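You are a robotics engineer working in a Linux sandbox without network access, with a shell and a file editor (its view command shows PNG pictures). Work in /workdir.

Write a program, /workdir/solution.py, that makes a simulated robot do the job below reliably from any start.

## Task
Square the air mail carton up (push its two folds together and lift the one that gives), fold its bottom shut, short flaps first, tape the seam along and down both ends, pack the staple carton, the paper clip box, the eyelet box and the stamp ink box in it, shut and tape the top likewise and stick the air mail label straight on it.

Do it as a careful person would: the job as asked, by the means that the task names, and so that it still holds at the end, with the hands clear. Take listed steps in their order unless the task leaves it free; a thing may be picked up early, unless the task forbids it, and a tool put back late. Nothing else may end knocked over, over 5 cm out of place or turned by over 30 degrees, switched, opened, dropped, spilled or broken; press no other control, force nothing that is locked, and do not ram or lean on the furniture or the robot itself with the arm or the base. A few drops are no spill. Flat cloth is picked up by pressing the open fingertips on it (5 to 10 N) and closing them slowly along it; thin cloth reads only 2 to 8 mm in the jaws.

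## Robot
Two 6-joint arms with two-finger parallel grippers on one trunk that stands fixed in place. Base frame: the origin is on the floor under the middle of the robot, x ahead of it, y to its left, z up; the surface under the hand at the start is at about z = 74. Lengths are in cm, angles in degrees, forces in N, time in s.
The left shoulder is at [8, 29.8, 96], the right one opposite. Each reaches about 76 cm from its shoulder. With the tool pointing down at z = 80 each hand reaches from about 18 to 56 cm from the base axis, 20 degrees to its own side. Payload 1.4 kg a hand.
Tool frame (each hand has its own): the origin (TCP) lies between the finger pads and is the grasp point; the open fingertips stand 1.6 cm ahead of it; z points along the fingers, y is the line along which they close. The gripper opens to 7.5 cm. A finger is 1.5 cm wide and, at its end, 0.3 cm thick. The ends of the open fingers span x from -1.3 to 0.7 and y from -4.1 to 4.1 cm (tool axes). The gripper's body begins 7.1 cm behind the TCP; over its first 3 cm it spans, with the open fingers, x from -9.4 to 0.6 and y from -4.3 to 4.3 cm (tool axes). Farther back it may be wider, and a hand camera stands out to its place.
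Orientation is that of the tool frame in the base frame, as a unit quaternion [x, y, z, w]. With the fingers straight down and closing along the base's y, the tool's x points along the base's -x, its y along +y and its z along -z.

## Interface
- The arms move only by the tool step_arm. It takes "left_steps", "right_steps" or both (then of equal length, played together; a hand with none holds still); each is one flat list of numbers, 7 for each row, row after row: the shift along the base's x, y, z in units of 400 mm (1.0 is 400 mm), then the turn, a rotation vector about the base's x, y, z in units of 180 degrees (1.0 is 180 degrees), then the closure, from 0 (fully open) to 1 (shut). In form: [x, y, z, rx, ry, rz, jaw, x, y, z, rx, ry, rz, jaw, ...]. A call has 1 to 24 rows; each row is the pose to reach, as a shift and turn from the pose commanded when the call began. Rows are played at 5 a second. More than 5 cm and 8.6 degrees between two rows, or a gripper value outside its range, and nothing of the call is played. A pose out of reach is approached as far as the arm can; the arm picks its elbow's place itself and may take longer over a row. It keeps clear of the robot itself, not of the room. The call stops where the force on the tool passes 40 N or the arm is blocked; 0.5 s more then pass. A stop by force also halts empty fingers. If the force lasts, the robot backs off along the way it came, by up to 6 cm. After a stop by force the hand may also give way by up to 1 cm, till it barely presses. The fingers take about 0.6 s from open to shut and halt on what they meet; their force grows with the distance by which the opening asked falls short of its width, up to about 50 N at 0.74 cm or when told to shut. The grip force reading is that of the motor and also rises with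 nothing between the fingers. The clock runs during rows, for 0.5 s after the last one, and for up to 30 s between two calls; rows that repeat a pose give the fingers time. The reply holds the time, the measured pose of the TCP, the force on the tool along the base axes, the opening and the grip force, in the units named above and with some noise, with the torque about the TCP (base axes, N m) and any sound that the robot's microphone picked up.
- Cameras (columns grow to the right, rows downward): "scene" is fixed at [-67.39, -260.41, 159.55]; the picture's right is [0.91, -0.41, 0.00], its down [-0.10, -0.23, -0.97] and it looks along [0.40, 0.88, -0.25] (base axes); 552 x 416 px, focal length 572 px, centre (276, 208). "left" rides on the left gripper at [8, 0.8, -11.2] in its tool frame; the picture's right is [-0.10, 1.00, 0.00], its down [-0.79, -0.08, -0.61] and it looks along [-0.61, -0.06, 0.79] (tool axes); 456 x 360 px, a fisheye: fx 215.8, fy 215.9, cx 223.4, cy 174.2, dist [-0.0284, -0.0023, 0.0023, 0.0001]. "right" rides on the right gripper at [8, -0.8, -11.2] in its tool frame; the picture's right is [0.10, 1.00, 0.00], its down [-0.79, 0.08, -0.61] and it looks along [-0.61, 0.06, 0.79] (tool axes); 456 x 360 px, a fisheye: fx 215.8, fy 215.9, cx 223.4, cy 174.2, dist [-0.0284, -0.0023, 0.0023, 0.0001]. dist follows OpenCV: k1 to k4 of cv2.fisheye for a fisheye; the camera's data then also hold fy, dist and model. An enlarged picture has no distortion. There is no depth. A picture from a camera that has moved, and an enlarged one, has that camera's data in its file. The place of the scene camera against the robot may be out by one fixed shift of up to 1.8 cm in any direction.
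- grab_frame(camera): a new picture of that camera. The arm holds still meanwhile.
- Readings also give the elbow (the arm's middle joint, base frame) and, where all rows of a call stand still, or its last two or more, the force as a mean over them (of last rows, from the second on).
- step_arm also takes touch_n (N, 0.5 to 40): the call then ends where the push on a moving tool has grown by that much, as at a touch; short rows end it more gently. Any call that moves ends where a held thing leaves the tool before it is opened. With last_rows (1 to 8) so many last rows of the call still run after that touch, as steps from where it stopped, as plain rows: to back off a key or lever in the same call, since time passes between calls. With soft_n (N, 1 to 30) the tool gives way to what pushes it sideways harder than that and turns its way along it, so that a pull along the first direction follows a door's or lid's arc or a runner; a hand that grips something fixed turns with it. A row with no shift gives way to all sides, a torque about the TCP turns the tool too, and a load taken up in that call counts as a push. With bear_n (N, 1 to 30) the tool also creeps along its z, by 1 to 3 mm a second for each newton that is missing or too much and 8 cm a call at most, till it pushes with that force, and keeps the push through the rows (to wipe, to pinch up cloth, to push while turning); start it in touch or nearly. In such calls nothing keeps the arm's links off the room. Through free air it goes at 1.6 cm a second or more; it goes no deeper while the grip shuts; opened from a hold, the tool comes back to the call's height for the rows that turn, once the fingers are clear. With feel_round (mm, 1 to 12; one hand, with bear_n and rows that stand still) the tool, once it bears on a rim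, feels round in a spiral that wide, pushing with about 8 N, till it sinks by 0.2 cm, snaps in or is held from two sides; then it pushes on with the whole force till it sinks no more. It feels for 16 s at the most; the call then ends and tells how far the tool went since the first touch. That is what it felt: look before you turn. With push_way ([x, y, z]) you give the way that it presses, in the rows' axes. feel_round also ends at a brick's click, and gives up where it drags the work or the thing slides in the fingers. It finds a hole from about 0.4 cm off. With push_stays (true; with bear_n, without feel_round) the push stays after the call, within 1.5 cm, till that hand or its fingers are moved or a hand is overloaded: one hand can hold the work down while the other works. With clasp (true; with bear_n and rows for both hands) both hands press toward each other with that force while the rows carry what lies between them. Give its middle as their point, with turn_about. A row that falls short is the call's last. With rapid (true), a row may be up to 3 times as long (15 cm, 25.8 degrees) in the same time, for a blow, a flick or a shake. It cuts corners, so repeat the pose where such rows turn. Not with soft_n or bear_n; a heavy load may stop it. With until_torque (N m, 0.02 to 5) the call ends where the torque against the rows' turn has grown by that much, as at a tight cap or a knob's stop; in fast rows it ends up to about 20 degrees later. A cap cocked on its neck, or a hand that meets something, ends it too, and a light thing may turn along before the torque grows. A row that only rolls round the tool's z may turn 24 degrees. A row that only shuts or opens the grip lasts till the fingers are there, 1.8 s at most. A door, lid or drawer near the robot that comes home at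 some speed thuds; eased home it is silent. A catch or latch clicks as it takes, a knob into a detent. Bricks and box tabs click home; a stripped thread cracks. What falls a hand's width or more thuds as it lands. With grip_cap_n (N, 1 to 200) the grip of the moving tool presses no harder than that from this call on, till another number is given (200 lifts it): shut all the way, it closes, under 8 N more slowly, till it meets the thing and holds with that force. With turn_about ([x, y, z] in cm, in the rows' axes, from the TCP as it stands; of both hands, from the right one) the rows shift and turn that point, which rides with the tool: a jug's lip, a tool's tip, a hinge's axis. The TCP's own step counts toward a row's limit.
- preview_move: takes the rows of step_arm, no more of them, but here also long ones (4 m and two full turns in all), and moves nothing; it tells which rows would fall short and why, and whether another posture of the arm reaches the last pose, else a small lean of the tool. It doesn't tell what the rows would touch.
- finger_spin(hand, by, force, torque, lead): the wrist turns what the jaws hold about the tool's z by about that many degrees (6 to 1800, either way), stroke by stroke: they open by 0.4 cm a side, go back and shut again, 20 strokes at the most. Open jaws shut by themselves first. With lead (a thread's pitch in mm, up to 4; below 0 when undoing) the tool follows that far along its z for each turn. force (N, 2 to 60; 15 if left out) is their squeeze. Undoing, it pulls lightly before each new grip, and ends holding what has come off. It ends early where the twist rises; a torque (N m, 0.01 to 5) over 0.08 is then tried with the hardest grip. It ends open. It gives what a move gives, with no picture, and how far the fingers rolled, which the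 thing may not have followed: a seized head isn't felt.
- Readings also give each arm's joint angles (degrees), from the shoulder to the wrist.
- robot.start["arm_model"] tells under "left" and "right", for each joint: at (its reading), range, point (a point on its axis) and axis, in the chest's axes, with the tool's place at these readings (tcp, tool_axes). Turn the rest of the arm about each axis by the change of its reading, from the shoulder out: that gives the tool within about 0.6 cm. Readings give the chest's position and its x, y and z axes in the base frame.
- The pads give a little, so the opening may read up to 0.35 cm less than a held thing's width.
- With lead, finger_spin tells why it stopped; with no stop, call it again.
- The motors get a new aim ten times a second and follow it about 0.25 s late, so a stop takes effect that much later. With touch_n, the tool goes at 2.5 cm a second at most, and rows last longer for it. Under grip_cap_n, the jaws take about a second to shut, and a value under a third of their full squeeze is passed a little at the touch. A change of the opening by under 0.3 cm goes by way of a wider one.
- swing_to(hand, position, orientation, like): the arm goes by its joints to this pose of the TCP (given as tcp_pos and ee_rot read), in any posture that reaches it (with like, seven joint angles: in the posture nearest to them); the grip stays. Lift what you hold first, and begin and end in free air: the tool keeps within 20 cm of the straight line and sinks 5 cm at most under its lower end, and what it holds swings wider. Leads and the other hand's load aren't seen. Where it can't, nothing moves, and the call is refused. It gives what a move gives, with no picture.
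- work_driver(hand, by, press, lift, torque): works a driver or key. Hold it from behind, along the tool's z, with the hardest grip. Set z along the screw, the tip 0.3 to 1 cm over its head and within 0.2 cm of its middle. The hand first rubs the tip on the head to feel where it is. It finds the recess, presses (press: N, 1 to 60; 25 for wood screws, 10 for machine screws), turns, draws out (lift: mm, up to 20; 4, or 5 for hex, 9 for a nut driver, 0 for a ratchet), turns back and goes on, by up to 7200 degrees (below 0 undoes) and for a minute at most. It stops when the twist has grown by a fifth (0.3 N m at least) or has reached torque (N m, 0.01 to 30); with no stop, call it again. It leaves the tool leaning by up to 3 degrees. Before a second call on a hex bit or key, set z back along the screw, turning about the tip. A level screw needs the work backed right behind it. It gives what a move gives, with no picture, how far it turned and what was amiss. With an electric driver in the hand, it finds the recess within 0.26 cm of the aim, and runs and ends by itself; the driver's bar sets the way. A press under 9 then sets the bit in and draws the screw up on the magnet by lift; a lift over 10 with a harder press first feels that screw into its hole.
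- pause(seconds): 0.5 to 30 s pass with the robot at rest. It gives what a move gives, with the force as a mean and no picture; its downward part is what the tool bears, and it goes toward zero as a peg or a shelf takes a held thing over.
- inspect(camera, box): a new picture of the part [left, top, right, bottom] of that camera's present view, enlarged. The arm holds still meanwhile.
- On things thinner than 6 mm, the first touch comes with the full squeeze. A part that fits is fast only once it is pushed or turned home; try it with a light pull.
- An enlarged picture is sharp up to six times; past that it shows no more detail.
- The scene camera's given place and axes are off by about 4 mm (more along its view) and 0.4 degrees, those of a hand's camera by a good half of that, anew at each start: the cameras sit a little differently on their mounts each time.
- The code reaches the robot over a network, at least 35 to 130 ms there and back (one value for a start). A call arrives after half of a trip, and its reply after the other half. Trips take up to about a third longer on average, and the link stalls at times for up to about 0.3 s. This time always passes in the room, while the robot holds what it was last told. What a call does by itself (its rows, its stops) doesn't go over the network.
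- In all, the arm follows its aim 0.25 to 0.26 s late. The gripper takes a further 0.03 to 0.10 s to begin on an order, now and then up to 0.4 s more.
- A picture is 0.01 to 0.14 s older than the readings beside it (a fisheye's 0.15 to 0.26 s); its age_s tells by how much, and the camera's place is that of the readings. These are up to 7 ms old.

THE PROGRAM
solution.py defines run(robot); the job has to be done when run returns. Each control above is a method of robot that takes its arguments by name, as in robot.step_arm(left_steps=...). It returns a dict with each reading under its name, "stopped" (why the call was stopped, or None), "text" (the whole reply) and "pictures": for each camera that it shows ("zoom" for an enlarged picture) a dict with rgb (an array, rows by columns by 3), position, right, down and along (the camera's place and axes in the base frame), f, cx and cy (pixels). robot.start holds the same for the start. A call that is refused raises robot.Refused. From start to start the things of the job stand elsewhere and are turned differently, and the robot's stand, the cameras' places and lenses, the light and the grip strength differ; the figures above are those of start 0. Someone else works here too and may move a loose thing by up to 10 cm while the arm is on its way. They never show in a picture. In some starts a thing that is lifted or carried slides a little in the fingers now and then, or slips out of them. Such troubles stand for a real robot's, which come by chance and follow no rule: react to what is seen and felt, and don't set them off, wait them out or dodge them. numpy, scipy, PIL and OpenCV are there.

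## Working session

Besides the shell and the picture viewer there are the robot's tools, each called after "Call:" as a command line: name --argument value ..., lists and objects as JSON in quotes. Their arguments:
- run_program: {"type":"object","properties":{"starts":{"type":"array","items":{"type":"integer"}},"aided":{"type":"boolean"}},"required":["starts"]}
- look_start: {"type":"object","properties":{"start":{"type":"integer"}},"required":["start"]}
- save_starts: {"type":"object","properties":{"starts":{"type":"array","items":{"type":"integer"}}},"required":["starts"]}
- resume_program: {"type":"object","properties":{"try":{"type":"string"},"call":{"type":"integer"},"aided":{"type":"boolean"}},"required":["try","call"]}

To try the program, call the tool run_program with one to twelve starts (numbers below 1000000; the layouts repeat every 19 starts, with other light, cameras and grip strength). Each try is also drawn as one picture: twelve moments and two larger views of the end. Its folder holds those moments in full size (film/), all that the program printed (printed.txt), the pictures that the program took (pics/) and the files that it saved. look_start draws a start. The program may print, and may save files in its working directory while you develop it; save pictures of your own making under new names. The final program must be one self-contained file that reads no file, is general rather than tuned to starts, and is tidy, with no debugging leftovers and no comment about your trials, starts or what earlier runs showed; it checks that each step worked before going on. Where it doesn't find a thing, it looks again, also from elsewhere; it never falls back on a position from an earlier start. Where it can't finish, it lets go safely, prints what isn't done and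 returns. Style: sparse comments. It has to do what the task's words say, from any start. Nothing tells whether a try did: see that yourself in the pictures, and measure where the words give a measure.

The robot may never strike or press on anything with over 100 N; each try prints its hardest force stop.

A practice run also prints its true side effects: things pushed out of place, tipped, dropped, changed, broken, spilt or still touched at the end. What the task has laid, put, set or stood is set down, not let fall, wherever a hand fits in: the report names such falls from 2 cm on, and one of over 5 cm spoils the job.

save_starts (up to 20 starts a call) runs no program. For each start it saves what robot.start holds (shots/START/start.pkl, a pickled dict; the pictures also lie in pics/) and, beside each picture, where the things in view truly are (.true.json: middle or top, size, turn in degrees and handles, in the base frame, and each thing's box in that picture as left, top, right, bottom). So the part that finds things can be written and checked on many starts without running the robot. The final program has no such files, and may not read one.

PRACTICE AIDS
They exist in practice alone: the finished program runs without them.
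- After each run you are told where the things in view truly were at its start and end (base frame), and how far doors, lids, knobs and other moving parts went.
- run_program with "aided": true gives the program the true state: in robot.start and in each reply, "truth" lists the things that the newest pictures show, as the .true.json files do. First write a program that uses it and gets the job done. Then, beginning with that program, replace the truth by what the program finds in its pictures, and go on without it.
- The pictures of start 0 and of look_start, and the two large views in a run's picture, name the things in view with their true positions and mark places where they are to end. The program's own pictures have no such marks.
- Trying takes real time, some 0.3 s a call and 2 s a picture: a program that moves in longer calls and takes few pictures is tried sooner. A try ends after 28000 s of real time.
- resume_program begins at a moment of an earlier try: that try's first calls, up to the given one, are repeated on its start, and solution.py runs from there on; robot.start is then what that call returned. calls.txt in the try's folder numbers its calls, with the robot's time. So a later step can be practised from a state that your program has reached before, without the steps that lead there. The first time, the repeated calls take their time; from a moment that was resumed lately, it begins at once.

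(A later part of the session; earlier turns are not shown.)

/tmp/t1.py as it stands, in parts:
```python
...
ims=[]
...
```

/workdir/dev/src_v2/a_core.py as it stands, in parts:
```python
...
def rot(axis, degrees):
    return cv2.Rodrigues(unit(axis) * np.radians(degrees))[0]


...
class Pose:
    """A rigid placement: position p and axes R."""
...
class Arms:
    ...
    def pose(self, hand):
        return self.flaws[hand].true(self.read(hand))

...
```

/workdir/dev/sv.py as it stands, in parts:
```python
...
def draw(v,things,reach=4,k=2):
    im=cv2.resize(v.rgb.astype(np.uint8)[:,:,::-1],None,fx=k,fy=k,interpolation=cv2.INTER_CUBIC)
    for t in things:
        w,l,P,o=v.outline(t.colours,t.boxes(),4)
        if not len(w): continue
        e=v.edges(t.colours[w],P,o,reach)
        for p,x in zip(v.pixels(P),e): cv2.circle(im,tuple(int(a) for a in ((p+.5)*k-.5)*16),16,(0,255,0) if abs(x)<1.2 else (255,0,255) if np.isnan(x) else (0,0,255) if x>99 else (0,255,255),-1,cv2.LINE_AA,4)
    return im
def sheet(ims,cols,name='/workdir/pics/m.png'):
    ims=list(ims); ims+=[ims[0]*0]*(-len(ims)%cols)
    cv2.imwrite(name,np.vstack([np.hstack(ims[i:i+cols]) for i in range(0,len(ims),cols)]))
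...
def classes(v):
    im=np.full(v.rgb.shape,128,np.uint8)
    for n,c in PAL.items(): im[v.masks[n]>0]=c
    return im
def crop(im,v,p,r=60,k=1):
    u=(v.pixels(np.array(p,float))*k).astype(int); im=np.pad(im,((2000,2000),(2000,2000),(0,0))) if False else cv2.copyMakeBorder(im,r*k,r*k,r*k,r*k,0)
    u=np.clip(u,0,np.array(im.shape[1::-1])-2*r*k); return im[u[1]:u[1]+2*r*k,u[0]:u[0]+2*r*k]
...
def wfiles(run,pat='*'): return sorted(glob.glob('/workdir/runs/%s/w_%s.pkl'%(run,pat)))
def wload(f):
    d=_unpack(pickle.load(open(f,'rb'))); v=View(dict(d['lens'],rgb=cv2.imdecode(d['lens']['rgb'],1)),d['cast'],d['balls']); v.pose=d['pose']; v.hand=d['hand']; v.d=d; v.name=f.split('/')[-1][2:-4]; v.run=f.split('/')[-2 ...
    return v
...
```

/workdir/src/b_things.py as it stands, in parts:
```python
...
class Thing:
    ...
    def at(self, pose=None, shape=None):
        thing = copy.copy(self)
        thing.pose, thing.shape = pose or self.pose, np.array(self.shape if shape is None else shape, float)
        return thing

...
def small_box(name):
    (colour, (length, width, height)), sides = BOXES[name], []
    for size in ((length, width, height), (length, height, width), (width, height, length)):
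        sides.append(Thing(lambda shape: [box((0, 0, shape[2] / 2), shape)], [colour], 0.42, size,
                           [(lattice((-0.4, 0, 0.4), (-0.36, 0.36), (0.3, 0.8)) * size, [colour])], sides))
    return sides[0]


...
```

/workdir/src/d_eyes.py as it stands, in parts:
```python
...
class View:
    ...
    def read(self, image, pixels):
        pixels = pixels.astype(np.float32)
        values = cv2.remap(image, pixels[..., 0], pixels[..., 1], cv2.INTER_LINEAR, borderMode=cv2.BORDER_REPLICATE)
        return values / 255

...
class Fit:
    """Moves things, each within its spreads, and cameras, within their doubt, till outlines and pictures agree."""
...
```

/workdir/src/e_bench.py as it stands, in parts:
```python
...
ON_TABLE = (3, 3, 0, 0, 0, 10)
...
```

```bash
cd /workdir; python dev/drops.py 060
```

```text
===== 060_start19
  0 eyelet box on stamp ink box | D:eye(31 38 z+0.6) e0.3 h4.0 | drags 8 | FAILED 0 Failed('the eyelet box could not be brought within reach')
  1 staple carton on paper clip box | D:sta(36 42 z+2.4) e0.3 h3.0 | drags 2 | STOP stopped in row 1 (left hand): the held thing left the tool;
  2 stamp ink box on paper clip box | D:sta(47 32 z+2.4) e0.4 h3.4 | drags 0
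  3 paper clip box end staple carton | D:pap(49 33 z+0.0) e0.4 h2.4 | drags 2
  4 eyelet box on staple carton | D:eye(37 32 z+3.0) e0.2 h2.8 | drags 0
  5 staple carton edge eyelet box | D:sta(35 35 z+0.0) e0.4 h3.0 | drags 0
  6 stamp ink box end eyelet box | D:sta(40 44 z+2.5) e0.4 h8.5 | R:sta(41 42 z+0.0) e1.0 h3.4 | drags 2 | STOP stopped in row 4 (left hand): the held thing left the tool;
  7 paper clip box on stamp ink box | D:sta(41 42 z+0.0) e1.0 h3.4 | D:pap(40 39 z+3.4) e0.3 h2.4 | R:sta(41 42 z+0.0) e1.1 h3.4 | drags 0 | STOP stopped in row 4 (left hand): the held thing left the tool;
  9 staple carton on eyelet box | D:sta(28 47 z+0.7) e0.5 h4.5 | R:sta(28 47 z+0.7) e2.5 h3.0 | drags 2
===== 060_start22
  0 paper clip box on stamp ink box | D:pap(41 51 z+3.4) e0.3 h2.4 | drags 0
  1 eyelet box end stamp ink box | D:eye(44 30 z+1.3) e0.5 h5.5 | drags 2
  2 staple carton on paper clip box | D:sta(41 42 z+0.7) e0.1 h4.5 | D:pap(48 45 z+0.0) e1.8 h2.4 | drags 2
  3 stamp ink box edge staple carton | D:sta(32 30 z+0.0) e0.4 h3.4 | drags 0
  4 paper clip box end stamp ink box | D:pap(51 38 z+0.0) e0.2 h2.4 | drags 0
  5 eyelet box on stamp ink box | D:eye(31 32 z+11.6) e11.0 h4.0 | R:eye(31 32 z+11.6) e12.4 h2.8 | drags 6
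  6 staple carton edge stamp ink box | D:sta(40 41 z+0.0) e0.3 h3.0 | drags 0
  7 stamp ink box on eyelet box | D:sta(27 43 z+2.8) e0.3 h3.4 | drags 0
  8 paper clip box on staple carton | D:pap(39 39 z+3.0) e0.4 h2.4 | drags 0
  9 eyelet box on paper clip box | D:eye(49 31 z+0.6) e0.3 h4.0 | drags 2
===== 060_start26
  0 paper clip box edge stamp ink box | D:pap(56 32 z+0.0) e0.2 h2.4 | drags 0
  1 eyelet box on staple carton | D:eye(37 47 z+3.0) e0.3 h2.8 | drags 0
  2 staple carton on eyelet box | D:sta(35 57 z+2.8) e0.5 h3.0 | drags 0
  3 stamp ink box on eyelet box | D:sta(35 64 z+0.0) e0.6 h3.4 | drags 2
  4 paper clip box on eyelet box | D:pap(34 59 z+2.8) e0.3 h2.4 | drags 0
  5 eyelet box end staple carton | D:eye(34 46 z+1.3) e0.2 h5.5 | drags 2
  6 staple carton on eyelet box | D:sta(32 40 z+0.7) e0.3 h4.5 | R:sta(31 40 z+1.1) e2.5 h3.0 | drags 2
  7 stamp ink box edge paper clip box | D:sta(31 40 z+1.1) e2.6 h3.0 | D:sta(46 35 z+0.0) e2.8 h3.4 | R:sta(31 40 z+1.1) e2.6 h3.0 | R:sta(46 35 z+0.0) e2.8 h3.4 | drags 0
  8 paper clip box end stamp ink box | D:sta(31 40 z+1.1) e2.5 h3.0 | D:sta(46 35 z+0.0) e3.0 h3.4 | D:pap(35 31 z+0.0) e16.0 h2.4 | R:sta(31 40 z+1.1) e2.5 h3.0 | R:sta(46 35 z+0.0) e3.0 h3.4 | R:pap(35 31 z+0.0) e16.0 h2.4 | drags 0
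  9 eyelet box on paper clip box | D:sta(31 40 z+1.1) e2.6 h3.0 | D:sta(46 35 z+0.0) e2.9 h3.4 | D:pap(35 31 z+0.0) e16.1 h2.4 | D:eye(36 45 z+0.0) e17.1 h2.8 | R:sta(31 40 z+1.1) e2.6 h3.0 | R:sta(46 35 z+0.0) e2.9 h3.4 | R:pap(35 31 z+0.0) e16.1 h2.4 | R:eye(36 45 z+0.0) e4.1 h2.8 | drags 0
===== 060_start28
  0 staple carton end paper clip box | D:sta(49 36 z+0.0) e0.5 h3.0 | drags 0
  1 stamp ink box on paper clip box | F:sta(21 42 z-74.0) e74.0 h3.4 | drags 0 | FAILED 1 Traceback (most recent call last):
===== 060_start33
  0 stamp ink box end staple carton | D:sta(36 47 z+0.0) e0.4 h3.4 | drags 0
  2 eyelet box edge stamp ink box | D:eye(53 33 z+0.0) e0.6 h2.8 | drags 0
  3 staple carton on eyelet box | D:sta(57 30 z+1.7) e0.7 h3.0 | drags 8
  4 stamp ink box on eyelet box | D:sta(34 58 z+0.0) e1.1 h3.0 | D:sta(44 39 z+2.8) e0.7 h3.4 | R:sta(34 58 z+0.0) e1.1 h3.0 | drags 0
  5 paper clip box on eyelet box | D:pap(47 27 z+2.0) e2.0 h2.4 | R:pap(47 27 z+1.0) e1.0 h2.4 | drags 0
  6 eyelet box on paper clip box | D:sta(34 58 z+0.0) e1.4 h3.0 | D:pap(47 27 z+1.0) e1.0 h2.4 | D:eye(51 35 z+0.0) e0.5 h2.8 | R:sta(34 58 z+0.0) e1.4 h3.0 | R:pap(47 27 z+1.0) e1.0 h2.4 | drags 0
  7 staple carton end eyelet box | D:sta(42 40 z+0.0) e0.4 h3.0 | D:pap(47 27 z+1.0) e1.0 h2.4 | R:pap(47 27 z+1.0) e1.0 h2.4 | drags 0
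  8 stamp ink box on staple carton | D:sta(45 44 z+1.9) e0.6 h3.4 | D:pap(47 27 z+1.0) e1.0 h2.4 | R:sta(47 44 z+1.5) e13.7 h3.4 | R:pap(47 27 z+1.0) e1.0 h2.4 | drags 4
===== 060_start35
  0 eyelet box on staple carton | D:eye(40 39 z+3.0) e0.5 h2.8 | drags 0
  1 staple carton edge stamp ink box | D:sta(38 41 z+0.0) e0.5 h3.0 | drags 0
  3 paper clip box on stamp ink box | D:pap(33 25 z+0.0) e0.4 h2.4 | drags 0
  5 staple carton on stamp ink box | D:sta(28 32 z+3.4) e0.3 h3.0 | drags 0
  6 stamp ink box on paper clip box | D:sta(47 33 z+2.4) e0.5 h3.4 | drags 0
  7 paper clip box on eyelet box | D:pap(53 42 z+1.3) e0.3 h5.0 | drags 2
  9 staple carton end paper clip box | D:sta(48 33 z+0.0) e0.3 h3.0 | drags 0
```

```bash
cd /workdir; grep -A22 "FAILED 1" runs/060_start28/log.txt | cut -c1-200 | head -40; echo; awk '/==== DROP 0/,/==== DROP 1/' runs/060_start19/log.txt | cut -c1-220 | head -90
```

```text
FAILED 1 Traceback (most recent call last):
  File "solution.py", line 2431, in run
    b.look_from(LOOKOUTS[0]); snap(vec(*spy.truth[name]["centre"]), 26, "drop%d" % k)
                              ~~~~^^^^^^^^^^^^^^^^^^^^^^^^^^^^^^^^^^^^^^^^^^^^^^^^^^^
  File "solution.py", line 2344, in snap
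    pic = A.robot.inspect(camera="scene", box=[int(max(u - s, 0)), int(max(v - .75 * s, 0)), int(min(u + s, 552)), int(min(v + .75 * s, 416))])["pictures"]["zoom"]
          ~~~~~~~~~~~~~~~^^^^^^^^^^^^^^^^^^^^^^^^^^^^^^^^^^^^^^^^^^^^^^^^^^^^^^^^^^^^^^^^^^^^^^^^^^^^^^^^^^^^^^^^^^^^^^^^^^^^^^^^^^^^^^^^^^^^^^
  File "solution.py", line 2164, in call
    r = f(**k)
           ~~~~~~~~~~~~^^
Refused: 430 is not a number from 0 to 416

   F staple carton true (48.8 36.4 75.5) -107.0  mine (48.3 36.9 75.5) (7.5 4.5 3.0) tilt 0
   F stamp ink box true (20.9 42.1 1.7) 90.0  mine (34.7 33.1 75.7) (8.5 3.4 3.4) tilt 0
   F paper clip box true (39.0 42.6 75.2) -159.0  mine (38.6 43.0 75.2) (7.0 5.0 2.4) tilt 0
   F eyelet box true (44.9 52.5 75.4) 31.0  mine (44.6 52.9 75.4) (5.5 4.0 2.8) tilt 0
[141] ~run:25 | l (29.6 31.5 99.4) e(-0.0 -0.1 -0.1) F(1 0 0) w0.0 | r (29.5 -31.7 99.5) e(-0.1 0.0 -0.0) F(0 -0 0) w0.0  
[144] ~run:25 | l (28.4 36.0 100.3) e(-0.0 -0.0 -0.1) F(-1 -1 -1) w0.0 | r (28.5 -36.1 100.4) e(0.0 -0.1 -0.1) F(-1 1 -1) w0.0  
[147] ~run:25 | l (38.8 33.9 105.5) e(-0.1 -0.1 -0.2) F(-1 -0 -1) w0.0 | r (38.9 -34.0 105.7) e(-0.0 0.0 -0.0) F(-1 0 -3) w0.0  

==== DROP 0 eyelet box on stamp ink box ease 2.55
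[81] ~run:16 | l (28.2 36.5 93.1) e(0.1 0.0 0.1) F(1 0 0) w3.9  
[82] run:16 | l (28.1 36.5 88.0) e(-0.0 0.0 0.0) F(0 -0 0) w3.9  
[83] let_go:3 | l (28.0 36.4 87.8) e(-0.1 -0.0 -0.1) F(-0 -0 0) w3.9  
   [84] heard: thud
[84] let_go:4 | l (28.0 36.4 87.8) e(-0.1 -0.0 -0.2) F(-0 0 0) w6.5  
[85] run:17 | l (28.1 36.5 92.9) e(0.0 -0.0 -0.1) F(-1 0 -0) w6.5  
[86] ~run:19 | l (29.6 31.6 99.5) e(-0.0 -0.1 -0.0) F(1 -0 0) w0.0 | r (29.6 -31.7 99.6) e(-0.0 0.0 0.0) F(1 0 0) w0.0  
[90] ~spy_seek:3 | l (29.6 31.6 99.6) e(-0.0 -0.1 0.0) F(-0 0 -0) w0.0 | r (29.6 -31.7 99.6) e(-0.0 0.0 0.0) F(1 -0 1) w0.0  
[92] SEE eyelet box (30.3 38.7 74.0) hd 162 seek2 0.21/7 0.20/7 0.43/16 0.34/13 0.42/15 0.61/25 0.30/12 0.44/16 ERR(-0.3 0.3 0.0)(0.0 -0.0 1.1)
[92] SEE paper clip box (35.9 44.7 74.0) hd 44  0.26/10 0.20/8 0.75/30 0.62/25 0.36/16 0.79/33 0.76/31 0.46/18 ERR(-0.2 0.3 0.0)(-0.0 -0.0 -0.2)
[92] SEE staple carton (40.9 32.8 74.0) hd 2  0.40/17 0.29/12 0.64/28 0.36/17 0.25/12 0.73/32 0.35/14 0.27/11 ERR(-0.3 0.1 -0.0)(-0.0 0.0 -3.0)
[92] SEE stamp ink box (28.7 32.5 74.0) hd 5  0.20/8 0.23/9 0.46/23 0.50/25 0.17/7 0.69/33 0.73/35 0.26/9 ERR(-0.4 0.2 -0.0)(-0.0 -0.0 -1.3)
   D staple carton true (41.2 32.7 75.5) -175.0  mine (40.9 32.8 75.5) (7.5 4.5 3.0) tilt 0
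   D stamp ink box true (29.1 32.3 75.7) -174.0  mine (28.7 32.5 75.7) (8.5 3.4 3.4) tilt 0
   D paper clip box true (36.1 44.4 75.2) -136.0  mine (35.9 44.7 75.2) (7.0 5.0 2.4) tilt 0
   D eyelet box true (30.6 38.4 76.0) -19.0  mine (30.3 38.7 76.0) (5.5 2.8 4.0) tilt 0
[94] ~drag_box:12 | l (30.1 38.5 83.9) e(-0.1 0.0 -0.1) F(0 -0 0) w0.0  
[95] SEE eyelet box (30.3 38.9 74.0) hd 160  0.94/33 ERR(-0.3 0.5 -0.0)(-0.0 -0.0 -0.6)
[96] drag_box:16 | l (29.9 38.5 78.1) e(-0.3 -0.1 0.1) F(-2 -0 6) w0.0  
[97] drag_box:17 | l (29.7 37.4 78.1) e(0.7 2.0 1.2) r(7 -1 1) F(-1 3 16) w0.0  
[98] drag_box:18 | l (29.3 36.4 83.9) e(0.0 0.3 0.1) F(-1 -0 -1) w0.0  
[99] ~spy_seek:3 | l (29.5 31.7 99.5) e(-0.1 0.0 -0.0) F(-1 -0 -2) w0.0 | r (29.6 -31.7 99.5) e(-0.0 0.0 -0.0) F(0 -1 0) w0.0  
[101] SEE eyelet box (30.4 38.9 74.0) hd 163 seek2 0.19/7 0.49/17 0.35/13 0.55/21 0.39/15 0.33/13 0.55/22 0.57/23 ERR(-0.3 0.4 0.0)(0.0 -0.0 1.7)
[101] SEE paper clip box (35.9 44.9 74.0) hd 44  0.31/12 0.28/11 0.65/26 0.57/23 0.34/15 0.76/32 0.76/32 0.41/16 ERR(-0.2 0.5 0.0)(-0.0 -0.0 -0.0)
[101] SEE staple carton (41.0 33.0 74.0) hd 4  0.33/14 0.26/11 0.64/28 0.34/16 0.64/28 0.70/30 0.38/16 0.72/31 ERR(-0.2 0.3 -0.0)(-0.0 0.0 -0.5)
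[101] SEE stamp ink box (28.7 32.5 74.0) hd 5  0.19/8 0.19/8 0.50/25 0.26/13 0.26/13 0.71/35 0.33/15 0.71/34 ERR(-0.4 0.2 -0.0)(-0.0 -0.0 -1.3)
[102] ~drag_box:12 | l (30.2 38.6 83.9) e(-0.1 0.0 -0.1) F(-0 -0 0) w0.0  
[103] SEE eyelet box (30.4 39.0 74.0) hd 161  0.94/33 ERR(-0.3 0.5 -0.0)(-0.0 0.0 -0.4)
[104] drag_box:16 | l (30.0 38.6 78.1) e(-0.2 -0.1 0.1) F(-1 -1 8) w0.0  
[105] drag_box:17 | l (30.1 37.4 78.0) e(0.9 1.9 1.2) r(6 -2 1) F(0 4 14) w0.0  
[106] drag_box:18 | l (29.5 36.7 83.9) e(0.1 0.4 0.1) F(-0 1 0) w0.0  
[107] ~spy_seek:3 | l (29.5 31.7 99.6) e(-0.1 0.0 0.0) F(-0 0 -1) w0.0 | r (29.6 -31.6 99.5) e(-0.0 0.0 -0.0) F(1 0 1) w0.0  
[109] SEE eyelet box (30.5 38.5 74.0) hd 162 seek2 0.31/11 0.42/15 0.34/13 0.55/21 0.37/14 0.41/16 0.53/21 0.40/16 ERR(-0.3 0.4 0.0)(0.0 -0.0 1.4)
[109] SEE paper clip box (35.7 44.8 74.0) hd 44  0.26/10 0.35/14 0.68/27 0.31/14 0.60/24 0.73/30 0.51/18 0.71/30 ERR(-0.4 0.4 0.0)(-0.0 -0.0 -0.0)
[109] SEE staple carton (40.9 33.0 74.0) hd 2  0.43/18 0.23/10 0.68/30 0.32/15 0.66/29 0.70/31 0.41/17 0.67/29 ERR(-0.3 0.3 -0.0)(-0.0 0.0 -2.5)
[109] SEE stamp ink box (28.7 32.5 74.0) hd 4  0.21/9 0.24/10 0.54/27 0.18/7 0.26/13 0.73/36 0.28/12 0.73/36 ERR(-0.4 0.2 -0.0)(-0.0 -0.0 -2.1)
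[110] ~drag_box:12 | l (30.3 38.1 84.0) e(-0.1 -0.1 0.0) F(2 1 0) w0.0  
[111] SEE eyelet box (31.0 38.3 74.0) hd -20  0.11/5 0.36/16 0.72/29 0.75/30 0.36/16 0.64/25 0.64/25 0.46/17 ERR(0.2 0.2 0.0)(0.0 -0.0 -0.7)
[112] ~spy_seek:3 | l (29.6 31.7 99.4) e(-0.0 0.0 -0.1) F(-2 -0 -2) w0.0 | r (29.6 -31.6 99.5) e(-0.0 0.1 -0.0) F(-0 0 0) w0.0  
[114] SEE eyelet box (30.7 38.5 74.0) hd -18 seek2 0.76/28 ERR(-0.1 0.4 0.0)(0.0 -0.0 1.3)
[115] ~drag_box:12 | l (30.5 38.1 83.9) e(-0.0 -0.1 -0.1) F(1 -0 1) w0.0  
[116] SEE eyelet box (30.6 38.5 74.0) hd -17  0.95/38 ERR(-0.2 0.4 -0.0)(0.0 -0.0 2.3)
[117] drag_box:16 | l (30.4 38.1 78.3) e(-0.1 -0.1 0.3) F(-0 -0 8) w0.0  
[118] drag_box:17 | l (27.9 33.9 76.5) e(-1.4 -0.8 -0.3) F(-0 1 -0) w0.0  
[119] drag_box:18 | l (29.7 35.7 83.7) e(-0.1 -0.0 -0.1) F(0 -0 -1) w0.0  
[120] ~spy_seek:3 | l (29.5 31.6 99.4) e(-0.1 -0.1 -0.1) F(-1 1 -1) w0.0 | r (29.6 -31.6 99.5) e(-0.0 0.1 -0.0) F(0 -1 -1) w0.0  
[122] SEE eyelet box (29.7 36.1 74.0) hd -16 seek2 0.31/11 0.23/8 0.35/12 0.22/8 0.33/12 0.40/14 0.28/11 0.49/18 ERR(-0.1 0.2 -0.0)(-0.0 -0.0 1.2)
[122] SEE paper clip box (36.0 44.7 74.0) hd 44  0.80/32 ERR(-0.1 0.3 -0.0)(-0.0 -0.0 -0.2)
[122] SEE staple carton (40.9 32.8 74.0) hd -179  0.42/18 0.30/13 0.64/28 0.36/17 0.64/28 0.77/33 0.31/13 0.67/28 ERR(-0.3 0.1 -0.0)(-0.0 0.0 -4.2)
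[122] SEE stamp ink box (28.6 31.5 74.0) hd -1  0.19/8 0.15/6 0.52/25 0.55/26 0.21/10 0.75/36 0.74/34 0.30/13 ERR(-0.3 0.3 -0.0)(-0.0 0.0 0.2)
[123] ~drag_box:12 | l (29.5 36.1 82.7) e(-0.2 -0.1 -0.1) F(-1 -1 0) w0.0  
[124] SEE eyelet box (29.6 36.8 74.0) hd 163  0.58/19 0.38/13 0.62/21 0.09/3 0.29/9 0.45/13 0.20/7 0.48/14 ERR(-0.2 0.9 0.0)(0.0 -0.0 0.3)
[125] ~spy_seek:3 | l (29.6 31.6 99.5) e(0.0 -0.1 -0.0) F(-0 0 -1) w0.0 | r (29.6 -31.6 99.5) e(-0.0 0.1 -0.0) F(1 -0 -1) w0.0  
[127] SEE eyelet box (30.0 36.1 74.0) hd 163 seek2 0.29/10 0.23/8 0.32/11 0.24/9 0.33/12 0.46/16 0.33/14 0.52/17 ERR(0.2 0.2 0.0)(0.0 -0.0 -0.1)
[128] ~drag_box:12 | l (29.9 36.0 82.8) e(-0.1 -0.0 -0.0) F(0 -0 1) w0.0  
[129] SEE eyelet box (29.4 36.3 74.0) hd 162  0.50/17 0.37/13 0.61/20 0.12/4 0.61/20 0.41/12 0.24/7 0.26/8 ERR(-0.4 0.4 0.6)(-0.0 0.0 -0.8)
[130] drag_box:16 | l (29.7 36.5 77.2) e(0.2 0.2 -0.8) F(-0 -0 1) w0.0  
[131] drag_box:17 | l (23.5 41.3 77.4) e(-0.5 0.5 -0.6) F(1 1 -1) w0.0  
[132] drag_box:18 | l (24.8 40.1 84.9) e(-0.0 -0.1 -0.1) F(-1 1 -2) w0.0  
[133] ~spy_seek:3 | l (29.6 31.7 99.5) e(0.0 -0.0 -0.0) F(0 1 -1) w0.0 | r (29.6 -31.6 99.5) e(-0.0 0.1 -0.0) F(-0 0 -1) w0.0  
[135] SEE eyelet box (29.4 36.3 74.0) hd 164 seek2 0.29/10 0.23/8 0.40/14 0.25/10 0.33/12 0.44/16 0.36/15 0.41/14 ERR(-0.3 0.3 -0.0)(0.0 -0.0 -0.2)
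[135] SEE paper clip box (35.9 44.6 74.0) hd 44  0.85/34 ERR(-0.2 0.2 -0.0)(-0.0 -0.0 -0.3)
[135] SEE staple carton (40.9 32.8 74.0) hd -179  0.40/17 0.28/12 0.61/27 0.34/16 0.59/26 0.67/29 0.35/15 0.69/29 ERR(-0.3 0.1 -0.0)(-0.0 0.0 -3.7)
[135] SEE stamp ink box (28.7 31.5 74.0) hd 1  0.15/6 0.15/6 0.40/19 0.09/4 0.32/16 0.74/35 0.23/9 0.40/19 ERR(-0.2 0.3 -0.0)(-0.0 -0.0 1.9)
[136] ~drag_box:12 | l (29.4 36.3 82.9) e(-0.0 0.0 0.1) F(0 -1 1) w0.0  
[137] SEE eyelet box (29.4 36.9 74.0) hd -17  0.52/17 0.38/12 0.58/19 0.26/8 0.15/6 0.43/13 0.27/8 0.41/12 ERR(-0.3 0.9 0.0)(-0.0 -0.0 -0.7)
[138] ~spy_seek:3 | l (29.6 31.6 99.5) e(0.0 -0.1 -0.0) F(-0 0 -1) w0.0 | r (29.6 -31.6 99.5) e(-0.0 0.1 -0.0) F(-0 -1 -0) w0.0  
[140] SEE eyelet box (29.9 36.2 74.0) hd -16 seek2 0.31/11 0.23/8 0.39/14 0.24/9 0.36/13 0.54/19 0.24/9 0.44/16 ERR(0.2 0.2 0.0)(0.0 -0.0 -0.0)
[141] ~drag_box:12 | l (29.7 36.1 82.7) e(-0.2 -0.0 -0.1) F(-1 -1 0) w0.0  
[142] SEE eyelet box (29.2 36.9 74.0) hd 163  0.57/20 0.38/13 0.62/21 0.12/4 0.11/4 0.39/12 0.35/11 0.25/8 ERR(-0.5 0.9 -0.0)(0.0 -0.0 -0.6)
[143] ~spy_seek:3 | l (29.5 31.6 99.5) e(-0.1 -0.1 -0.0) F(0 1 -1) w0.0 | r (29.6 -31.6 99.5) e(-0.0 0.1 -0.0) F(-0 -0 1) w0.0  
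[145] SEE eyelet box (29.9 36.2 74.0) hd 164 seek2 0.31/11 0.26/9 0.39/14 0.21/8 0.36/13 0.43/15 0.31/13 0.49/17 ERR(0.2 0.2 0.0)(0.0 -0.0 -0.0)
[146] ~drag_box:12 | l (29.8 36.1 82.8) e(-0.1 -0.1 0.0) F(2 0 0) w0.0  
[147] SEE eyelet box (29.3 36.4 74.0) hd -19  0.53/18 0.36/12 0.59/20 0.19/6 0.61/20 0.45/13 0.23/7 0.40/12 ERR(-0.4 0.4 0.6)(-0.0 -0.0 -2.6)
[148] ~spy_seek:3 | l (29.6 31.6 99.5) e(-0.0 -0.1 -0.0) F(0 -0 1) w0.0 | r (29.6 -31.6 99.5) e(-0.0 0.1 -0.0) F(0 -0 1) w0.0  
[150] SEE eyelet box (29.9 36.2 74.0) hd -16 seek2 0.26/9 0.12/4 0.40/14 0.24/9 0.23/9 0.46/16 0.32/13 0.26/10 ERR(0.2 0.2 0.0)(0.0 -0.0 0.1)
[151] ~drag_box:12 | l (29.8 36.1 82.8) e(-0.1 -0.1 -0.0) F(0 -1 0) w0.0  
[152] SEE eyelet box (29.2 36.4 74.0) hd 162  0.48/16 0.37/13 0.59/20 0.12/4 0.61/20 0.43/13 0.20/7 0.26/8 ERR(-0.5 0.4 0.6)(-0.0 -0.0 -2.4)
[153] ~spy_seek:3 | l (29.6 31.6 99.5) e(-0.0 -0.1 -0.1) F(0 1 -2) w0.0 | r (29.6 -31.6 99.5) e(-0.1 0.1 -0.0) F(1 -1 0) w0.0  
[155] SEE eyelet box (29.9 36.1 74.0) hd 164 seek2 0.31/11 0.15/5 0.42/15 0.24/9 0.10/4 0.53/18 0.15/6 0.30/12 ERR(0.2 0.1 0.0)(0.0 -0.0 0.4)
FAILED 0 Failed('the eyelet box could not be brought within reach')
   F staple carton true (41.2 32.7 75.5) -175.0  mine (40.9 32.8 75.5) (7.5 4.5 3.0) tilt 0
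   F stamp ink box true (28.9 31.2 75.7) 179.0  mine (28.7 31.5 75.7) (8.5 3.4 3.4) tilt 0
   F paper clip box true (36.1 44.4 75.2) -136.0  mine (35.9 44.6 75.2) (7.0 5.0 2.4) tilt 0
   F eyelet box true (29.7 36.0 75.4) -16.0  mine (29.9 36.1 75.4) (5.5 4.0 2.8) tilt 0
[157] ~run:25 | l (29.6 31.6 99.5) e(-0.0 -0.1 -0.1) F(-0 0 -0) w0.0 | r (29.6 -31.6 99.5) e(-0.1 0.1 -0.0) F(0 0 -0) w0.0  
[160] ~run:25 | l (28.4 36.0 100.3) e(-0.1 -0.0 -0.2) F(-0 -1 -0) w0.0 | r (28.5 -36.0 100.3) e(-0.0 0.0 -0.1) F(-1 0 -0) w0.0  
[163] ~run:25 | l (38.9 33.8 105.5) e(-0.0 -0.1 -0.2) F(-1 -0 -1) w0.0 | r (38.9 -33.9 105.6) e(-0.1 0.1 -0.1) F(-3 -0 -1) w0.0  
[166] ~run:25 | l (27.8 21.3 103.8) e(0.1 0.0 0.1) F(1 0 1) w0.0 | r (27.7 -21.4 103.7) e(0.0 -0.1 0.1) F(1 0 0) w0.0  
```

```bash
cd /workdir; sed -n 1,140p src/z_dev.py
```

```text
# ---------------------------------------------------------------- development aids
import os, pickle, time, json, sys, traceback
np.set_printoptions(precision=2, suppress=True, linewidth=200)
LOG = open("log.txt", "a", buffering=1)
START = int(os.getcwd().split("start")[-1].split("_")[0]) if "start" in os.getcwd() else -1
BENCH = [None]


def log(*a):
    print(*[round(float(x), 2) if isinstance(x, (float, np.floating)) else x for x in a], file=LOG)


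def fmt(v, n=1):
    return "(" + " ".join("%.*f" % (n, x) for x in np.ravel(v)) + ")"


def caller():
    f = sys._getframe(2)
    while f.f_code.co_name in ("both", "go", "shift", "grip", "move", "_play", "call", "wait", "<lambda>", "<listcomp>", "spy_move", "travel", "follow", "<genexpr>", "<dictcomp>", "views", "view", "look_from", "seek", "hover"): f = f.f_back
    return "%s:%d" % (f.f_code.co_name, f.f_lineno - f.f_code.co_firstlineno)


class Spy:
    def __init__(self, robot):
        self.r, self.start, self.Refused, self.n, self.truth, self.fresh, self.t = robot, robot.start, robot.Refused, 0, {}, {}, 0
        self.note(robot.start)

    def note(self, r):
        if r.get("truth"):
            self.fresh = {t["name"].replace("air mail carton ", ""): t for t in r["truth"]}
            self.truth.update(self.fresh)
        self.t = r.get("time_s", self.t)

    def __getattr__(self, name):
        f = getattr(self.r, name)

        def call(**k):
            self.n += 1
            r = f(**k)
            self.note(r)
            if r.get("stopped") and "as much as was asked" not in r["stopped"]:
                log("   [%d] STOP %s" % (self.n, str(r["stopped"])[:150]))
            for line in r["text"].split("\n"):
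                if line and not line.startswith(("left_", "right_", "time_s", "chest", "left joints", "right joints", "taken", "stopped", "stops so far")) and "times; it has" not in line:
                    log("   [%d] %s" % (self.n, line[:200]))
            return r
        return call


def state(A, tag="", hands=HANDS):
    s = "[%d] %s" % (A.robot.n, tag)
    for h in hands:
        p = A.pose(h)
        e, r = p.p - A.want[h].p, rotvec(p.R @ A.want[h].R.T)
        s += " | %s %s e%s%s F%s w%.1f" % (h[0], fmt(A.tip(h)), fmt(e), " r" + fmt(r, 0) if np.abs(r).max() > 2.5 else "", fmt(A.force(h), 0), A.width(h))
    log(s + "  " + angles(A))


def angles(A):
    skip = ("back wall", "right wall")
    return " ".join("%s=%.0f" % ("".join(w[0] for w in n.split()[:2]), t["now"]) for n, t in sorted(A.robot.fresh.items()) if abs(t.get("now", 0)) > 4 and n not in skip)


_move = Arms.move
def spy_move(self, left=None, right=None, **k):
    why = _move(self, left, right, **k)
    f = sys._getframe(1)
    state(self, ("~" if "travel" in (f.f_code.co_name, f.f_back.f_code.co_name) else "") + caller(), [h for h, p in zip(HANDS, (left, right)) if p is not None])
    if caller().split(":")[0] in SNAPS and SCENE[0] and os.path.exists("/workdir/dev/snap_%d" % START):
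        snap(middle_of(BENCH[0].things["carton"]) + 5 * Z, SNAPS[caller().split(":")[0]], caller().split(":")[0])
    return why
Arms.move = spy_move


def true_pose(A, name, thing):
    T = A.robot.fresh
    if name == "carton":
        mine, seen = [], []
        names = [w + s for w in ("front", "left", "back", "right") for s in (" wall", " bottom flap", " top flap")]
        A_ = A.robot.truth
        if "left wall" not in A_: return None
        shape = [A_["left wall"]["now"]] + [A_.get(w + s, {}).get("now", 0) for s in (" bottom flap", " top flap") for w in ("front", "left", "back", "right")]
        for n, b in zip(names, carton_boxes(shape)):
            if n in T and "centre" in T[n]: mine.append(b[:, 3]); seen.append(T[n]["centre"])
        if len(mine) < 4: return None
        mine, seen = np.array(mine), np.array(seen, float)
        R = Rotation.align_vectors(seen - seen.mean(0), mine - mine.mean(0))[0].as_matrix()
        return Pose(seen.mean(0) - R @ mine.mean(0), R), np.array(shape)
    t = T.get({"gun": "blue tape gun", "label": "air mail label"}.get(name, name))
    if not t: return None
    R = rot(Z, t["yaw"] + 90 * (name == "label"))
    if name in BOXES:
        if (R.T @ thing.pose.R)[0, 0] < 0: R = R @ rot(Z, 180)
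        return Pose(vec(*t["centre"]) - thing.shape[2] / 2 * Z, R), thing.shape
    return Pose(vec(*t["centre"]) + (R @ vec(14.25, -5.3, 0) if name == "gun" else 0), R), thing.shape


FITS = []
_fit = Fit.__init__
def spy_fit(self, *a, **k):
    _fit(self, *a, **k); FITS.append(self); del FITS[:-8]
Fit.__init__ = spy_fit


def draw(v, things, reach=4, k=1.5):
    im = cv2.resize(v.rgb.astype(np.uint8)[:, :, ::-1], None, fx=k, fy=k, interpolation=cv2.INTER_CUBIC)
    for t in things:
        w, l, P, o = v.outline(t.colours, t.boxes(), 5)
        if not len(w): continue
        for p, x in zip(v.pixels(P), v.edges(t.colours[w], P, o, reach)):
            cv2.circle(im, tuple(int(a) for a in ((p + .5) * k - .5) * 16), 14, (0, 255, 0) if abs(x) < 1.5 else (255, 0, 255) if np.isnan(x) else (0, 0, 255) if x > 99 else (0, 255, 255), -1, cv2.LINE_AA, 4)
    return im


def keep(tag, views, things):
    n = BENCH[0].arms.robot.n
    cv2.imwrite("v_%03d_%s.jpg" % (n, tag), np.hstack([draw(v, things) for v in views[-2:]]))
    pickle.dump(pack(dict(views=[dict(lens=dict(v.lens, rgb=cv2.imencode(".jpg", v.rgb, (1, 97))[1]), pose=v.pose, balls=v.balls, hand=v.hand, cast=BENCH[0].eyes.casts[v.hand]) for v in views],
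                          things=[(t.pose, t.shape) for t in things], truth=BENCH[0].arms.robot.fresh)), open("v_%03d_%s.pkl" % (n, tag), "wb"))


def report(b, name, extra=""):
    t = b.things[name]; true = true_pose(b.arms, name, t)
    s = "[%d] SEE %s %s hd %.0f %s" % (b.arms.robot.n, name, fmt(t.pose.p), heading(t.pose.R[:, 0]), extra)
    if name == "carton": s += " shape" + fmt(t.shape, 0)
    if true:
        s += " ERR" + fmt(t.pose.p - true[0].p) + fmt(rotvec(t.pose.R @ true[0].R.T))
        if name == "carton": s += fmt(t.shape - true[1], 0)
    log(s)


_see = Bench.see
def spy_see(self, name, views, *a, **k):
    FITS.clear(); before = self.things[name]
    ok = _see(self, name, views, *a, **k)
    report(self, name, "%s %s" % ("" if ok else "UNSURE", " ".join("%.2f/%d" % (f.share, f.count) for f in FITS)))
    if views: keep(name.split()[0], views, [self.things[name] if ok else FITS[0].thing])
    return ok
```

```bash
cd /workdir; ls runs/060_start19 | grep -E "_(12[0-9]|13[0-7])_" | tr '\n' ' '; cat > /tmp/v.py <<'E'
exec(open('/workdir/dev/sv.py').read())
run='060_start19'; ims=[]
for n in (121,124,129):
    v=wload(wfiles(run,'%03d_*'%n)[0]); T=v.d['truth']; t=T['eyelet box']
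    th=small_box('eyelet box').at(Pose((*t['centre'][:2],74),rot(Z,t['yaw'])))
    f=Fit([th],[ON_TABLE],[v]); print(f.share,f.count,f.thing.pose.p-th.pose.p)
    ims+=[crop(draw(v,[f.thing],k=3),v,t['centre'],70,3),crop(cv2.resize(classes(v),None,fx=3,fy=3,interpolation=0),v,t['centre'],70,3)]
sheet(ims[::2]+ims[1::2],3)
E
python /tmp/v.py
```

```text
v_122_eyelet.jpg v_122_eyelet.pkl v_122_paper.jpg v_122_paper.pkl v_122_stamp.jpg v_122_stamp.pkl v_122_staple.jpg v_122_staple.pkl v_124_eyelet.jpg v_124_eyelet.pkl v_127_eyelet.jpg v_127_eyelet.pkl v_129_eyelet.jpg v_129_eyelet.pkl v_135_eyelet.jpg v_135_eyelet.pkl v_135_paper.jpg v_135_paper.pkl v_135_stamp.jpg v_135_stamp.pkl v_135_staple.jpg v_135_staple.pkl v_137_eyelet.jpg v_137_eyelet.pkl w_121_spy_seek_l.pkl w_122_spy_seek_r.pkl w_124_drag_box_l.pkl w_126_spy_seek_l.pkl w_127_spy_seek_r.pkl w_129_drag_box_l.pkl w_134_spy_seek_l.pkl w_135_spy_seek_r.pkl w_137_drag_box_l.pkl 0.56 14 [0.24 0.17 0.  ]
0.5588235294117647 19 [-0.24  0.9   0.  ]
0.5151515151515151 17 [-0.23  0.97  0.  ]
```

View /workdir/pics/m.png

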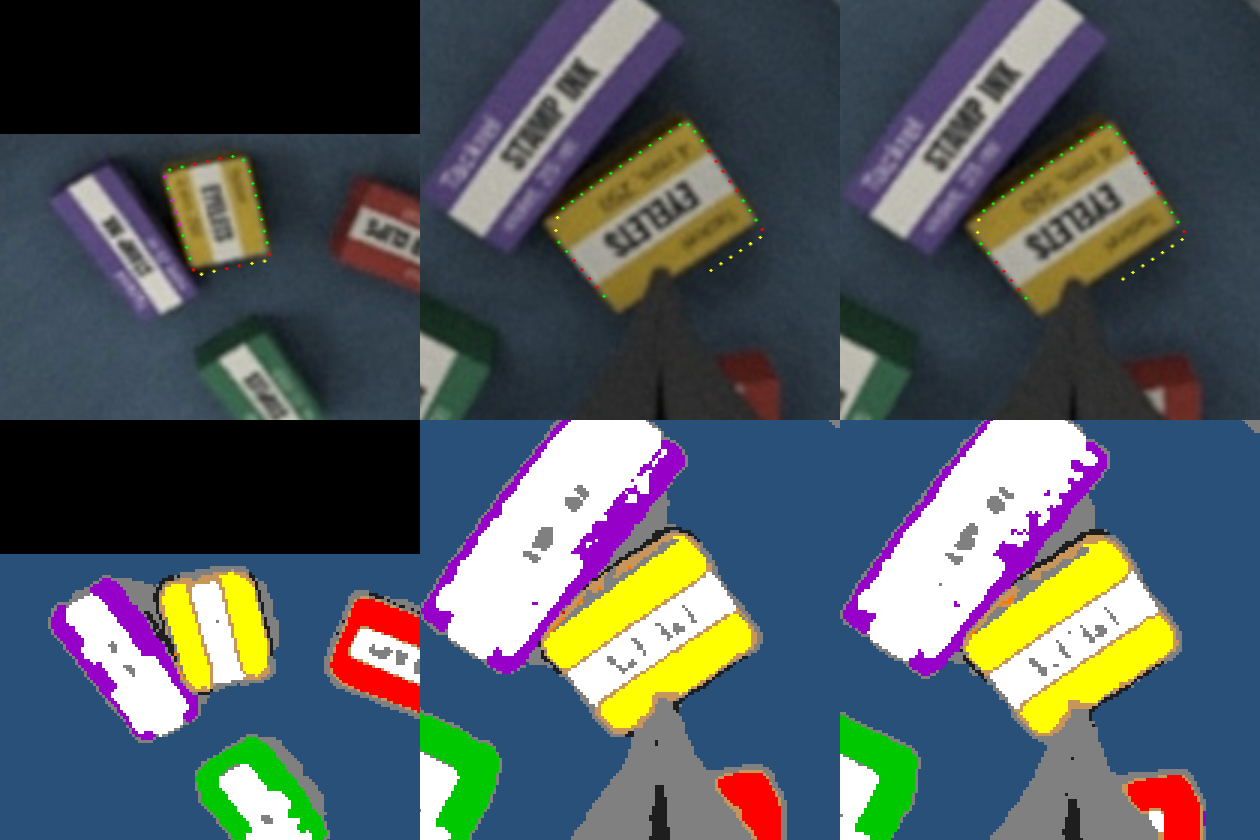

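```bash
cd /workdir; f() { awk "/==== DROP $2/,/==== DROP $3/" runs/060_start$1/log.txt | grep -E "DROP|SEE $4|drag_box:1[67]|take_up|STOP|thud| [DR] $4" | cut -c1-170; }; f 22 5 6 eye; f 33 3 4 stapl; f 33 8 9 stamp
```

```text
==== DROP 5 eyelet box on stamp ink box ease 2.8
[257] SEE eyelet box (32.0 39.2 74.0) hd 58 seek2 0.32/11 0.26/9 0.47/17 0.29/11 0.54/20 0.51/18 0.37/14 0.43/16 ERR(0.6 7.0 -11.0)(0.0 0.0 17.6)
   D eyelet box true (31.4 32.2 87.0) -140.0  mine (32.0 39.2 76.0) (5.5 2.8 4.0) tilt 0
[260] SEE eyelet box (32.1 39.5 74.0) hd 60  0.77/30 ERR(0.7 7.3 -11.0)(-0.0 0.0 20.1)
[261] drag_box:16 | l (31.7 39.7 78.3) e(-0.1 0.0 0.3) F(-2 -1 10) w0.0  
[262] drag_box:17 | l (31.1 41.9 78.3) e(2.3 0.4 1.4) r(1 -4 -1) F(0 -6 14) w0.0  
[266] SEE eyelet box (30.7 40.5 74.0) hd 59 seek2 0.43/13 0.30/10 0.51/19 0.31/11 0.26/10 0.57/21 0.35/13 0.26/9 ERR(-0.7 8.3 -11.0)(0.0 -0.0 19.1)
[268] SEE eyelet box (30.7 40.7 74.0) hd 59  0.33/14 0.23/9 0.74/29 0.33/13 0.32/13 0.26/10 0.26/9 0.18/7 ERR(-0.7 8.5 -11.0)(0.0 -0.0 19.4)
[269] drag_box:16 | l (30.3 40.7 78.3) e(-0.1 -0.1 0.3) F(-1 -2 10) w0.0  
[270] drag_box:17 | l (29.6 43.6 78.3) e(2.1 0.8 1.5) r(2 -5 -0) F(0 -4 15) w0.0  
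[274] SEE eyelet box (29.7 42.6 74.0) hd 57 seek2 0.57/16 0.24/6 0.50/13 0.75/21 0.68/19 0.58/14 0.79/22 0.71/20 ERR(-1.7 10.4 -11.0)(0.0 0.0 16.7)
[276] SEE eyelet box (29.6 43.1 74.0) hd 57  0.82/31 ERR(-1.8 10.9 -11.0)(-0.0 -0.0 17.1)
[277] drag_box:16 | l (29.2 43.4 78.3) e(-0.2 0.1 0.3) F(-1 -2 10) w0.0  
[278] drag_box:17 | l (26.0 46.0 77.4) e(-0.4 0.7 0.6) F(0 0 1) w0.0  
[282] SEE eyelet box (27.8 44.6 74.0) hd 67 seek2 0.84/16 ERR(-3.6 12.4 -11.6)(-0.0 0.0 26.6)
   R eyelet box true (31.4 32.2 87.0) -140.0  mine (27.8 44.6 75.4) (5.5 4.0 2.8) tilt 0
[289] take_up:4 | l (39.0 41.1 77.9) e(0.2 -0.1 0.1) F(-2 1 1) w7.3  
[290] take_up:4 | l (38.9 41.2 75.2) e(0.0 -0.0 -0.1) F(-0 0 1) w7.3  
[291] take_up:5 | l (38.8 41.2 75.1) e(-0.0 0.0 -0.2) F(0 -0 1) w4.5  
[293] take_up:9 | l (38.6 41.3 81.9) e(-0.2 0.0 -0.4) F(0 -1 -3) w4.5  
==== DROP 6 staple carton edge stamp ink box ease 1.79
==== DROP 3 staple carton on eyelet box ease 1.58
[133] SEE staple carton (56.2 30.5 75.7) hd 38 seek2 0.21/8 0.19/7 0.46/18 0.29/10 0.49/17 0.62/24 0.72/23 0.67/22 ERR(-0.8 0.9 0.0)(-2.4 41.8 -33.5)
   D staple carton true (57.0 29.6 77.2) 65.0  mine (57.2 30.3 76.9) (7.5 4.5 3.0) tilt 41
[136] SEE staple carton (56.1 30.8 75.7) hd 43  0.22/13 0.18/10 0.25/15 0.21/13 0.24/12 0.37/24 0.26/14 0.37/24 ERR(-0.9 1.2 0.0)(-4.3 41.5 -28.4)
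[139] SEE staple carton (55.9 30.4 75.9) hd 65 seek2 0.11/4 0.13/5 0.42/16 0.44/15 0.51/19 0.66/25 0.67/22 0.79/26 ERR(-1.1 0.8 0.2)(6.6 40.1 -4.1)
[141] SEE staple carton (56.2 30.1 75.9) hd 64  0.84/48 ERR(-0.8 0.5 0.2)(6.9 40.1 -4.9)
[142] drag_box:16 | l (56.5 29.6 76.3) e(-1.5 -0.1 -1.8) r(0 4 0) F(1 0 0) w0.0  
[143] drag_box:17 | l (60.3 36.8 76.3) e(-1.2 1.0 -1.8) r(1 3 1) F(-4 -1 0) w0.0  
[147] SEE staple carton (55.2 33.2 74.0) hd 67 seek2 0.32/12 0.29/11 0.49/18 0.46/17 0.24/9 0.60/21 0.66/23 0.48/16 ERR(0.1 0.5 -0.7)(-0.0 0.0 4.9)
[149] SEE staple carton (54.9 33.3 74.0) hd 61  0.45/28 0.47/29 0.29/20 0.27/17 0.97/59 0.61/38 0.29/12 0.61/38 ERR(-0.2 0.6 0.1)(-0.0 -0.0 -0.6)
[152] SEE staple carton (54.7 33.0 74.0) hd 65 seek2 0.32/12 0.22/8 0.43/15 0.54/19 0.40/14 0.53/17 0.63/22 0.63/22 ERR(-0.4 0.3 0.0)(-0.0 -0.0 3.5)
[154] drag_box:16 | l (57.3 33.1 79.2) e(0.2 -0.1 1.3) F(-4 -1 10) w2.5  
[155] drag_box:17 | l (48.8 32.7 79.2) e(1.7 0.2 1.2) r(1 -4 0) F(4 0 4) w2.5  
[159] SEE staple carton (46.5 32.8 74.0) hd -122 seek2 0.39/16 0.24/10 0.56/24 0.47/20 0.37/16 0.65/24 0.46/18 0.53/21 ERR(-0.1 0.5 0.0)(-0.0 0.0 -0.7)
[161] SEE staple carton (46.4 32.9 74.0) hd -121  0.95/41 ERR(-0.2 0.6 0.0)(-0.0 -0.0 -0.0)
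[162] drag_box:16 | l (46.5 32.8 78.8) e(-0.1 0.1 0.3) F(-1 1 5) w0.0  
[163] drag_box:17 | l (51.3 30.0 77.4) e(1.1 -0.7 0.2) r(-1 -3 -0) F(-0 0 1) w0.0  
[167] SEE staple carton (48.2 31.6 74.0) hd -120 seek2 0.26/10 0.24/10 0.26/11 0.72/29 0.56/22 0.44/16 0.68/27 0.63/24 ERR(-0.3 0.4 0.0)(-0.0 -0.0 -0.6)
[169] SEE staple carton (48.3 31.5 74.0) hd -119  0.89/47 ERR(-0.2 0.3 0.0)(0.0 -0.0 0.3)
[170] take_up:4 | l (47.3 29.7 77.9) e(-0.1 -0.2 0.1) F(-0 0 1) w7.3  
[171] take_up:4 | l (47.3 29.7 75.3) e(-0.1 -0.2 0.0) F(-1 -0 2) w7.3  
[172] take_up:5 | l (47.3 29.7 75.2) e(-0.1 -0.2 -0.1) F(0 0 1) w5.0  
[174] take_up:9 | l (47.1 29.8 81.9) e(-0.3 -0.1 -0.4) F(-1 0 -2) w5.0  
[182] SEE staple carton (33.6 58.6 74.0) hd -148  0.96/51 ERR(-0.7 0.3 0.0)(0.0 -0.0 0.1)
   R staple carton true (34.3 58.3 75.5) 32.0  mine (33.6 58.6 75.5) (7.5 4.5 3.0) tilt 0
[189] drag_box:16 | l (35.9 47.5 77.6) e(-0.2 -0.1 0.2) F(-0 -0 8) w0.0  
[190] drag_box:17 | l (31.2 43.2 77.6) e(0.4 0.1 0.2) F(3 1 6) w0.0  
[194] SEE staple carton (33.8 59.1 74.0) hd -146  0.80/16 ERR(-0.5 0.8 0.0)(0.0 -0.0 1.5)
[197] take_up:4 | l (30.5 43.2 78.4) e(-0.1 0.0 0.2) F(1 0 0) w6.2  
[198] take_up:4 | l (30.5 43.3 75.7) e(-0.1 0.1 0.0) F(0 0 1) w6.2  
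[199] take_up:5 | l (30.4 43.3 75.6) e(-0.2 0.1 -0.1) F(0 -0 0) w3.3  
[201] take_up:9 | l (30.5 43.2 82.6) e(-0.1 0.0 -0.1) F(-0 0 -1) w3.3  
==== DROP 4 stamp ink box on eyelet box ease 2.16
==== DROP 8 stamp ink box on staple carton ease 1.89
[375] SEE stamp ink box (44.8 43.8 76.6) hd -142 seek2 0.17/7 0.16/7 0.43/18 0.32/13 0.40/16 0.52/22 0.39/17 0.60/21 ERR(-0.4 0.0 0.7)(-11.3 14.8 -3.9)
   D stamp ink box true (45.2 43.8 77.6) -138.0  mine (45.2 44.1 78.2) (8.5 3.4 3.4) tilt 19
[378] SEE stamp ink box (45.9 44.7 74.0) hd -136  0.25/13 0.25/12 0.44/22 0.25/13 0.25/12 0.31/15 0.38/18 0.25/12 ERR(0.7 0.9 -1.9)(0.0 0.0 2.2)
[381] SEE stamp ink box (44.6 43.8 76.4) hd 40 seek2 0.21/9 0.19/8 0.43/18 0.32/13 0.38/15 0.62/24 0.40/17 0.73/27 ERR(-0.6 0.0 0.5)(-12.1 17.7 -2.6)
[383] SEE stamp ink box (44.5 44.2 76.4) hd 42  0.38/19 0.29/15 0.42/21 0.38/19 0.29/15 0.35/17 0.35/17 0.26/13 ERR(-0.7 0.4 0.5)(-12.4 17.4 -0.6)
[384] drag_box:16 | l (45.4 44.7 80.0) e(-0.1 -0.2 0.4) F(0 -1 7) w0.0  
[385] drag_box:17 | l (52.5 47.5 78.5) e(0.4 0.2 -1.1) F(-3 -1 0) w0.0  
[389] SEE stamp ink box (46.1 44.4 75.8) hd -147 seek2 0.22/9 0.23/9 0.54/21 0.28/12 0.42/17 0.68/25 0.36/15 0.76/25 ERR(-0.6 -0.1 0.3)(-11.8 17.5 -4.3)
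[391] SEE stamp ink box (45.9 44.8 75.8) hd -143  0.82/41 ERR(-0.8 0.3 0.3)(-12.5 17.0 0.1)
[392] drag_box:16 | l (46.8 45.5 79.5) e(-0.1 -0.1 0.5) F(1 -0 8) w0.0  
[393] drag_box:17 | l (53.7 48.1 78.1) e(0.2 0.2 -0.9) F(-1 -1 0) w0.0  
[397] SEE stamp ink box (52.3 47.2 74.0) hd -139 seek2 0.21/8 0.32/12 0.37/13 0.44/15 0.26/11 0.61/20 0.50/17 0.24/10 ERR(5.6 2.7 -1.5)(0.0 -0.0 4.3)
[399] SEE stamp ink box (52.3 47.4 74.0) hd -143  0.87/45 ERR(5.6 2.9 -1.5)(0.0 -0.0 -0.1)
[400] take_up:4 | l (52.4 47.3 78.7) e(0.1 -0.1 0.5) F(1 1 0) w6.2  
[401] take_up:4 | l (52.3 47.4 76.0) e(0.0 -0.0 0.3) F(0 0 1) w6.2  
[402] take_up:5 | l (52.2 47.4 75.7) e(-0.1 -0.1 0.0) F(0 -0 0) w3.3  
[404] take_up:9 | l (52.1 47.3 82.6) e(-0.1 -0.1 -0.1) F(-2 -0 -2) w3.3  
[411] SEE stamp ink box (33.4 30.8 74.0) hd -179  0.91/52 ERR(-13.3 -13.7 -1.5)(0.0 -0.0 -35.6)
   R stamp ink box true (46.7 44.5 77.2) -143.0  mine (33.4 30.8 75.7) (8.5 3.4 3.4) tilt 0
```

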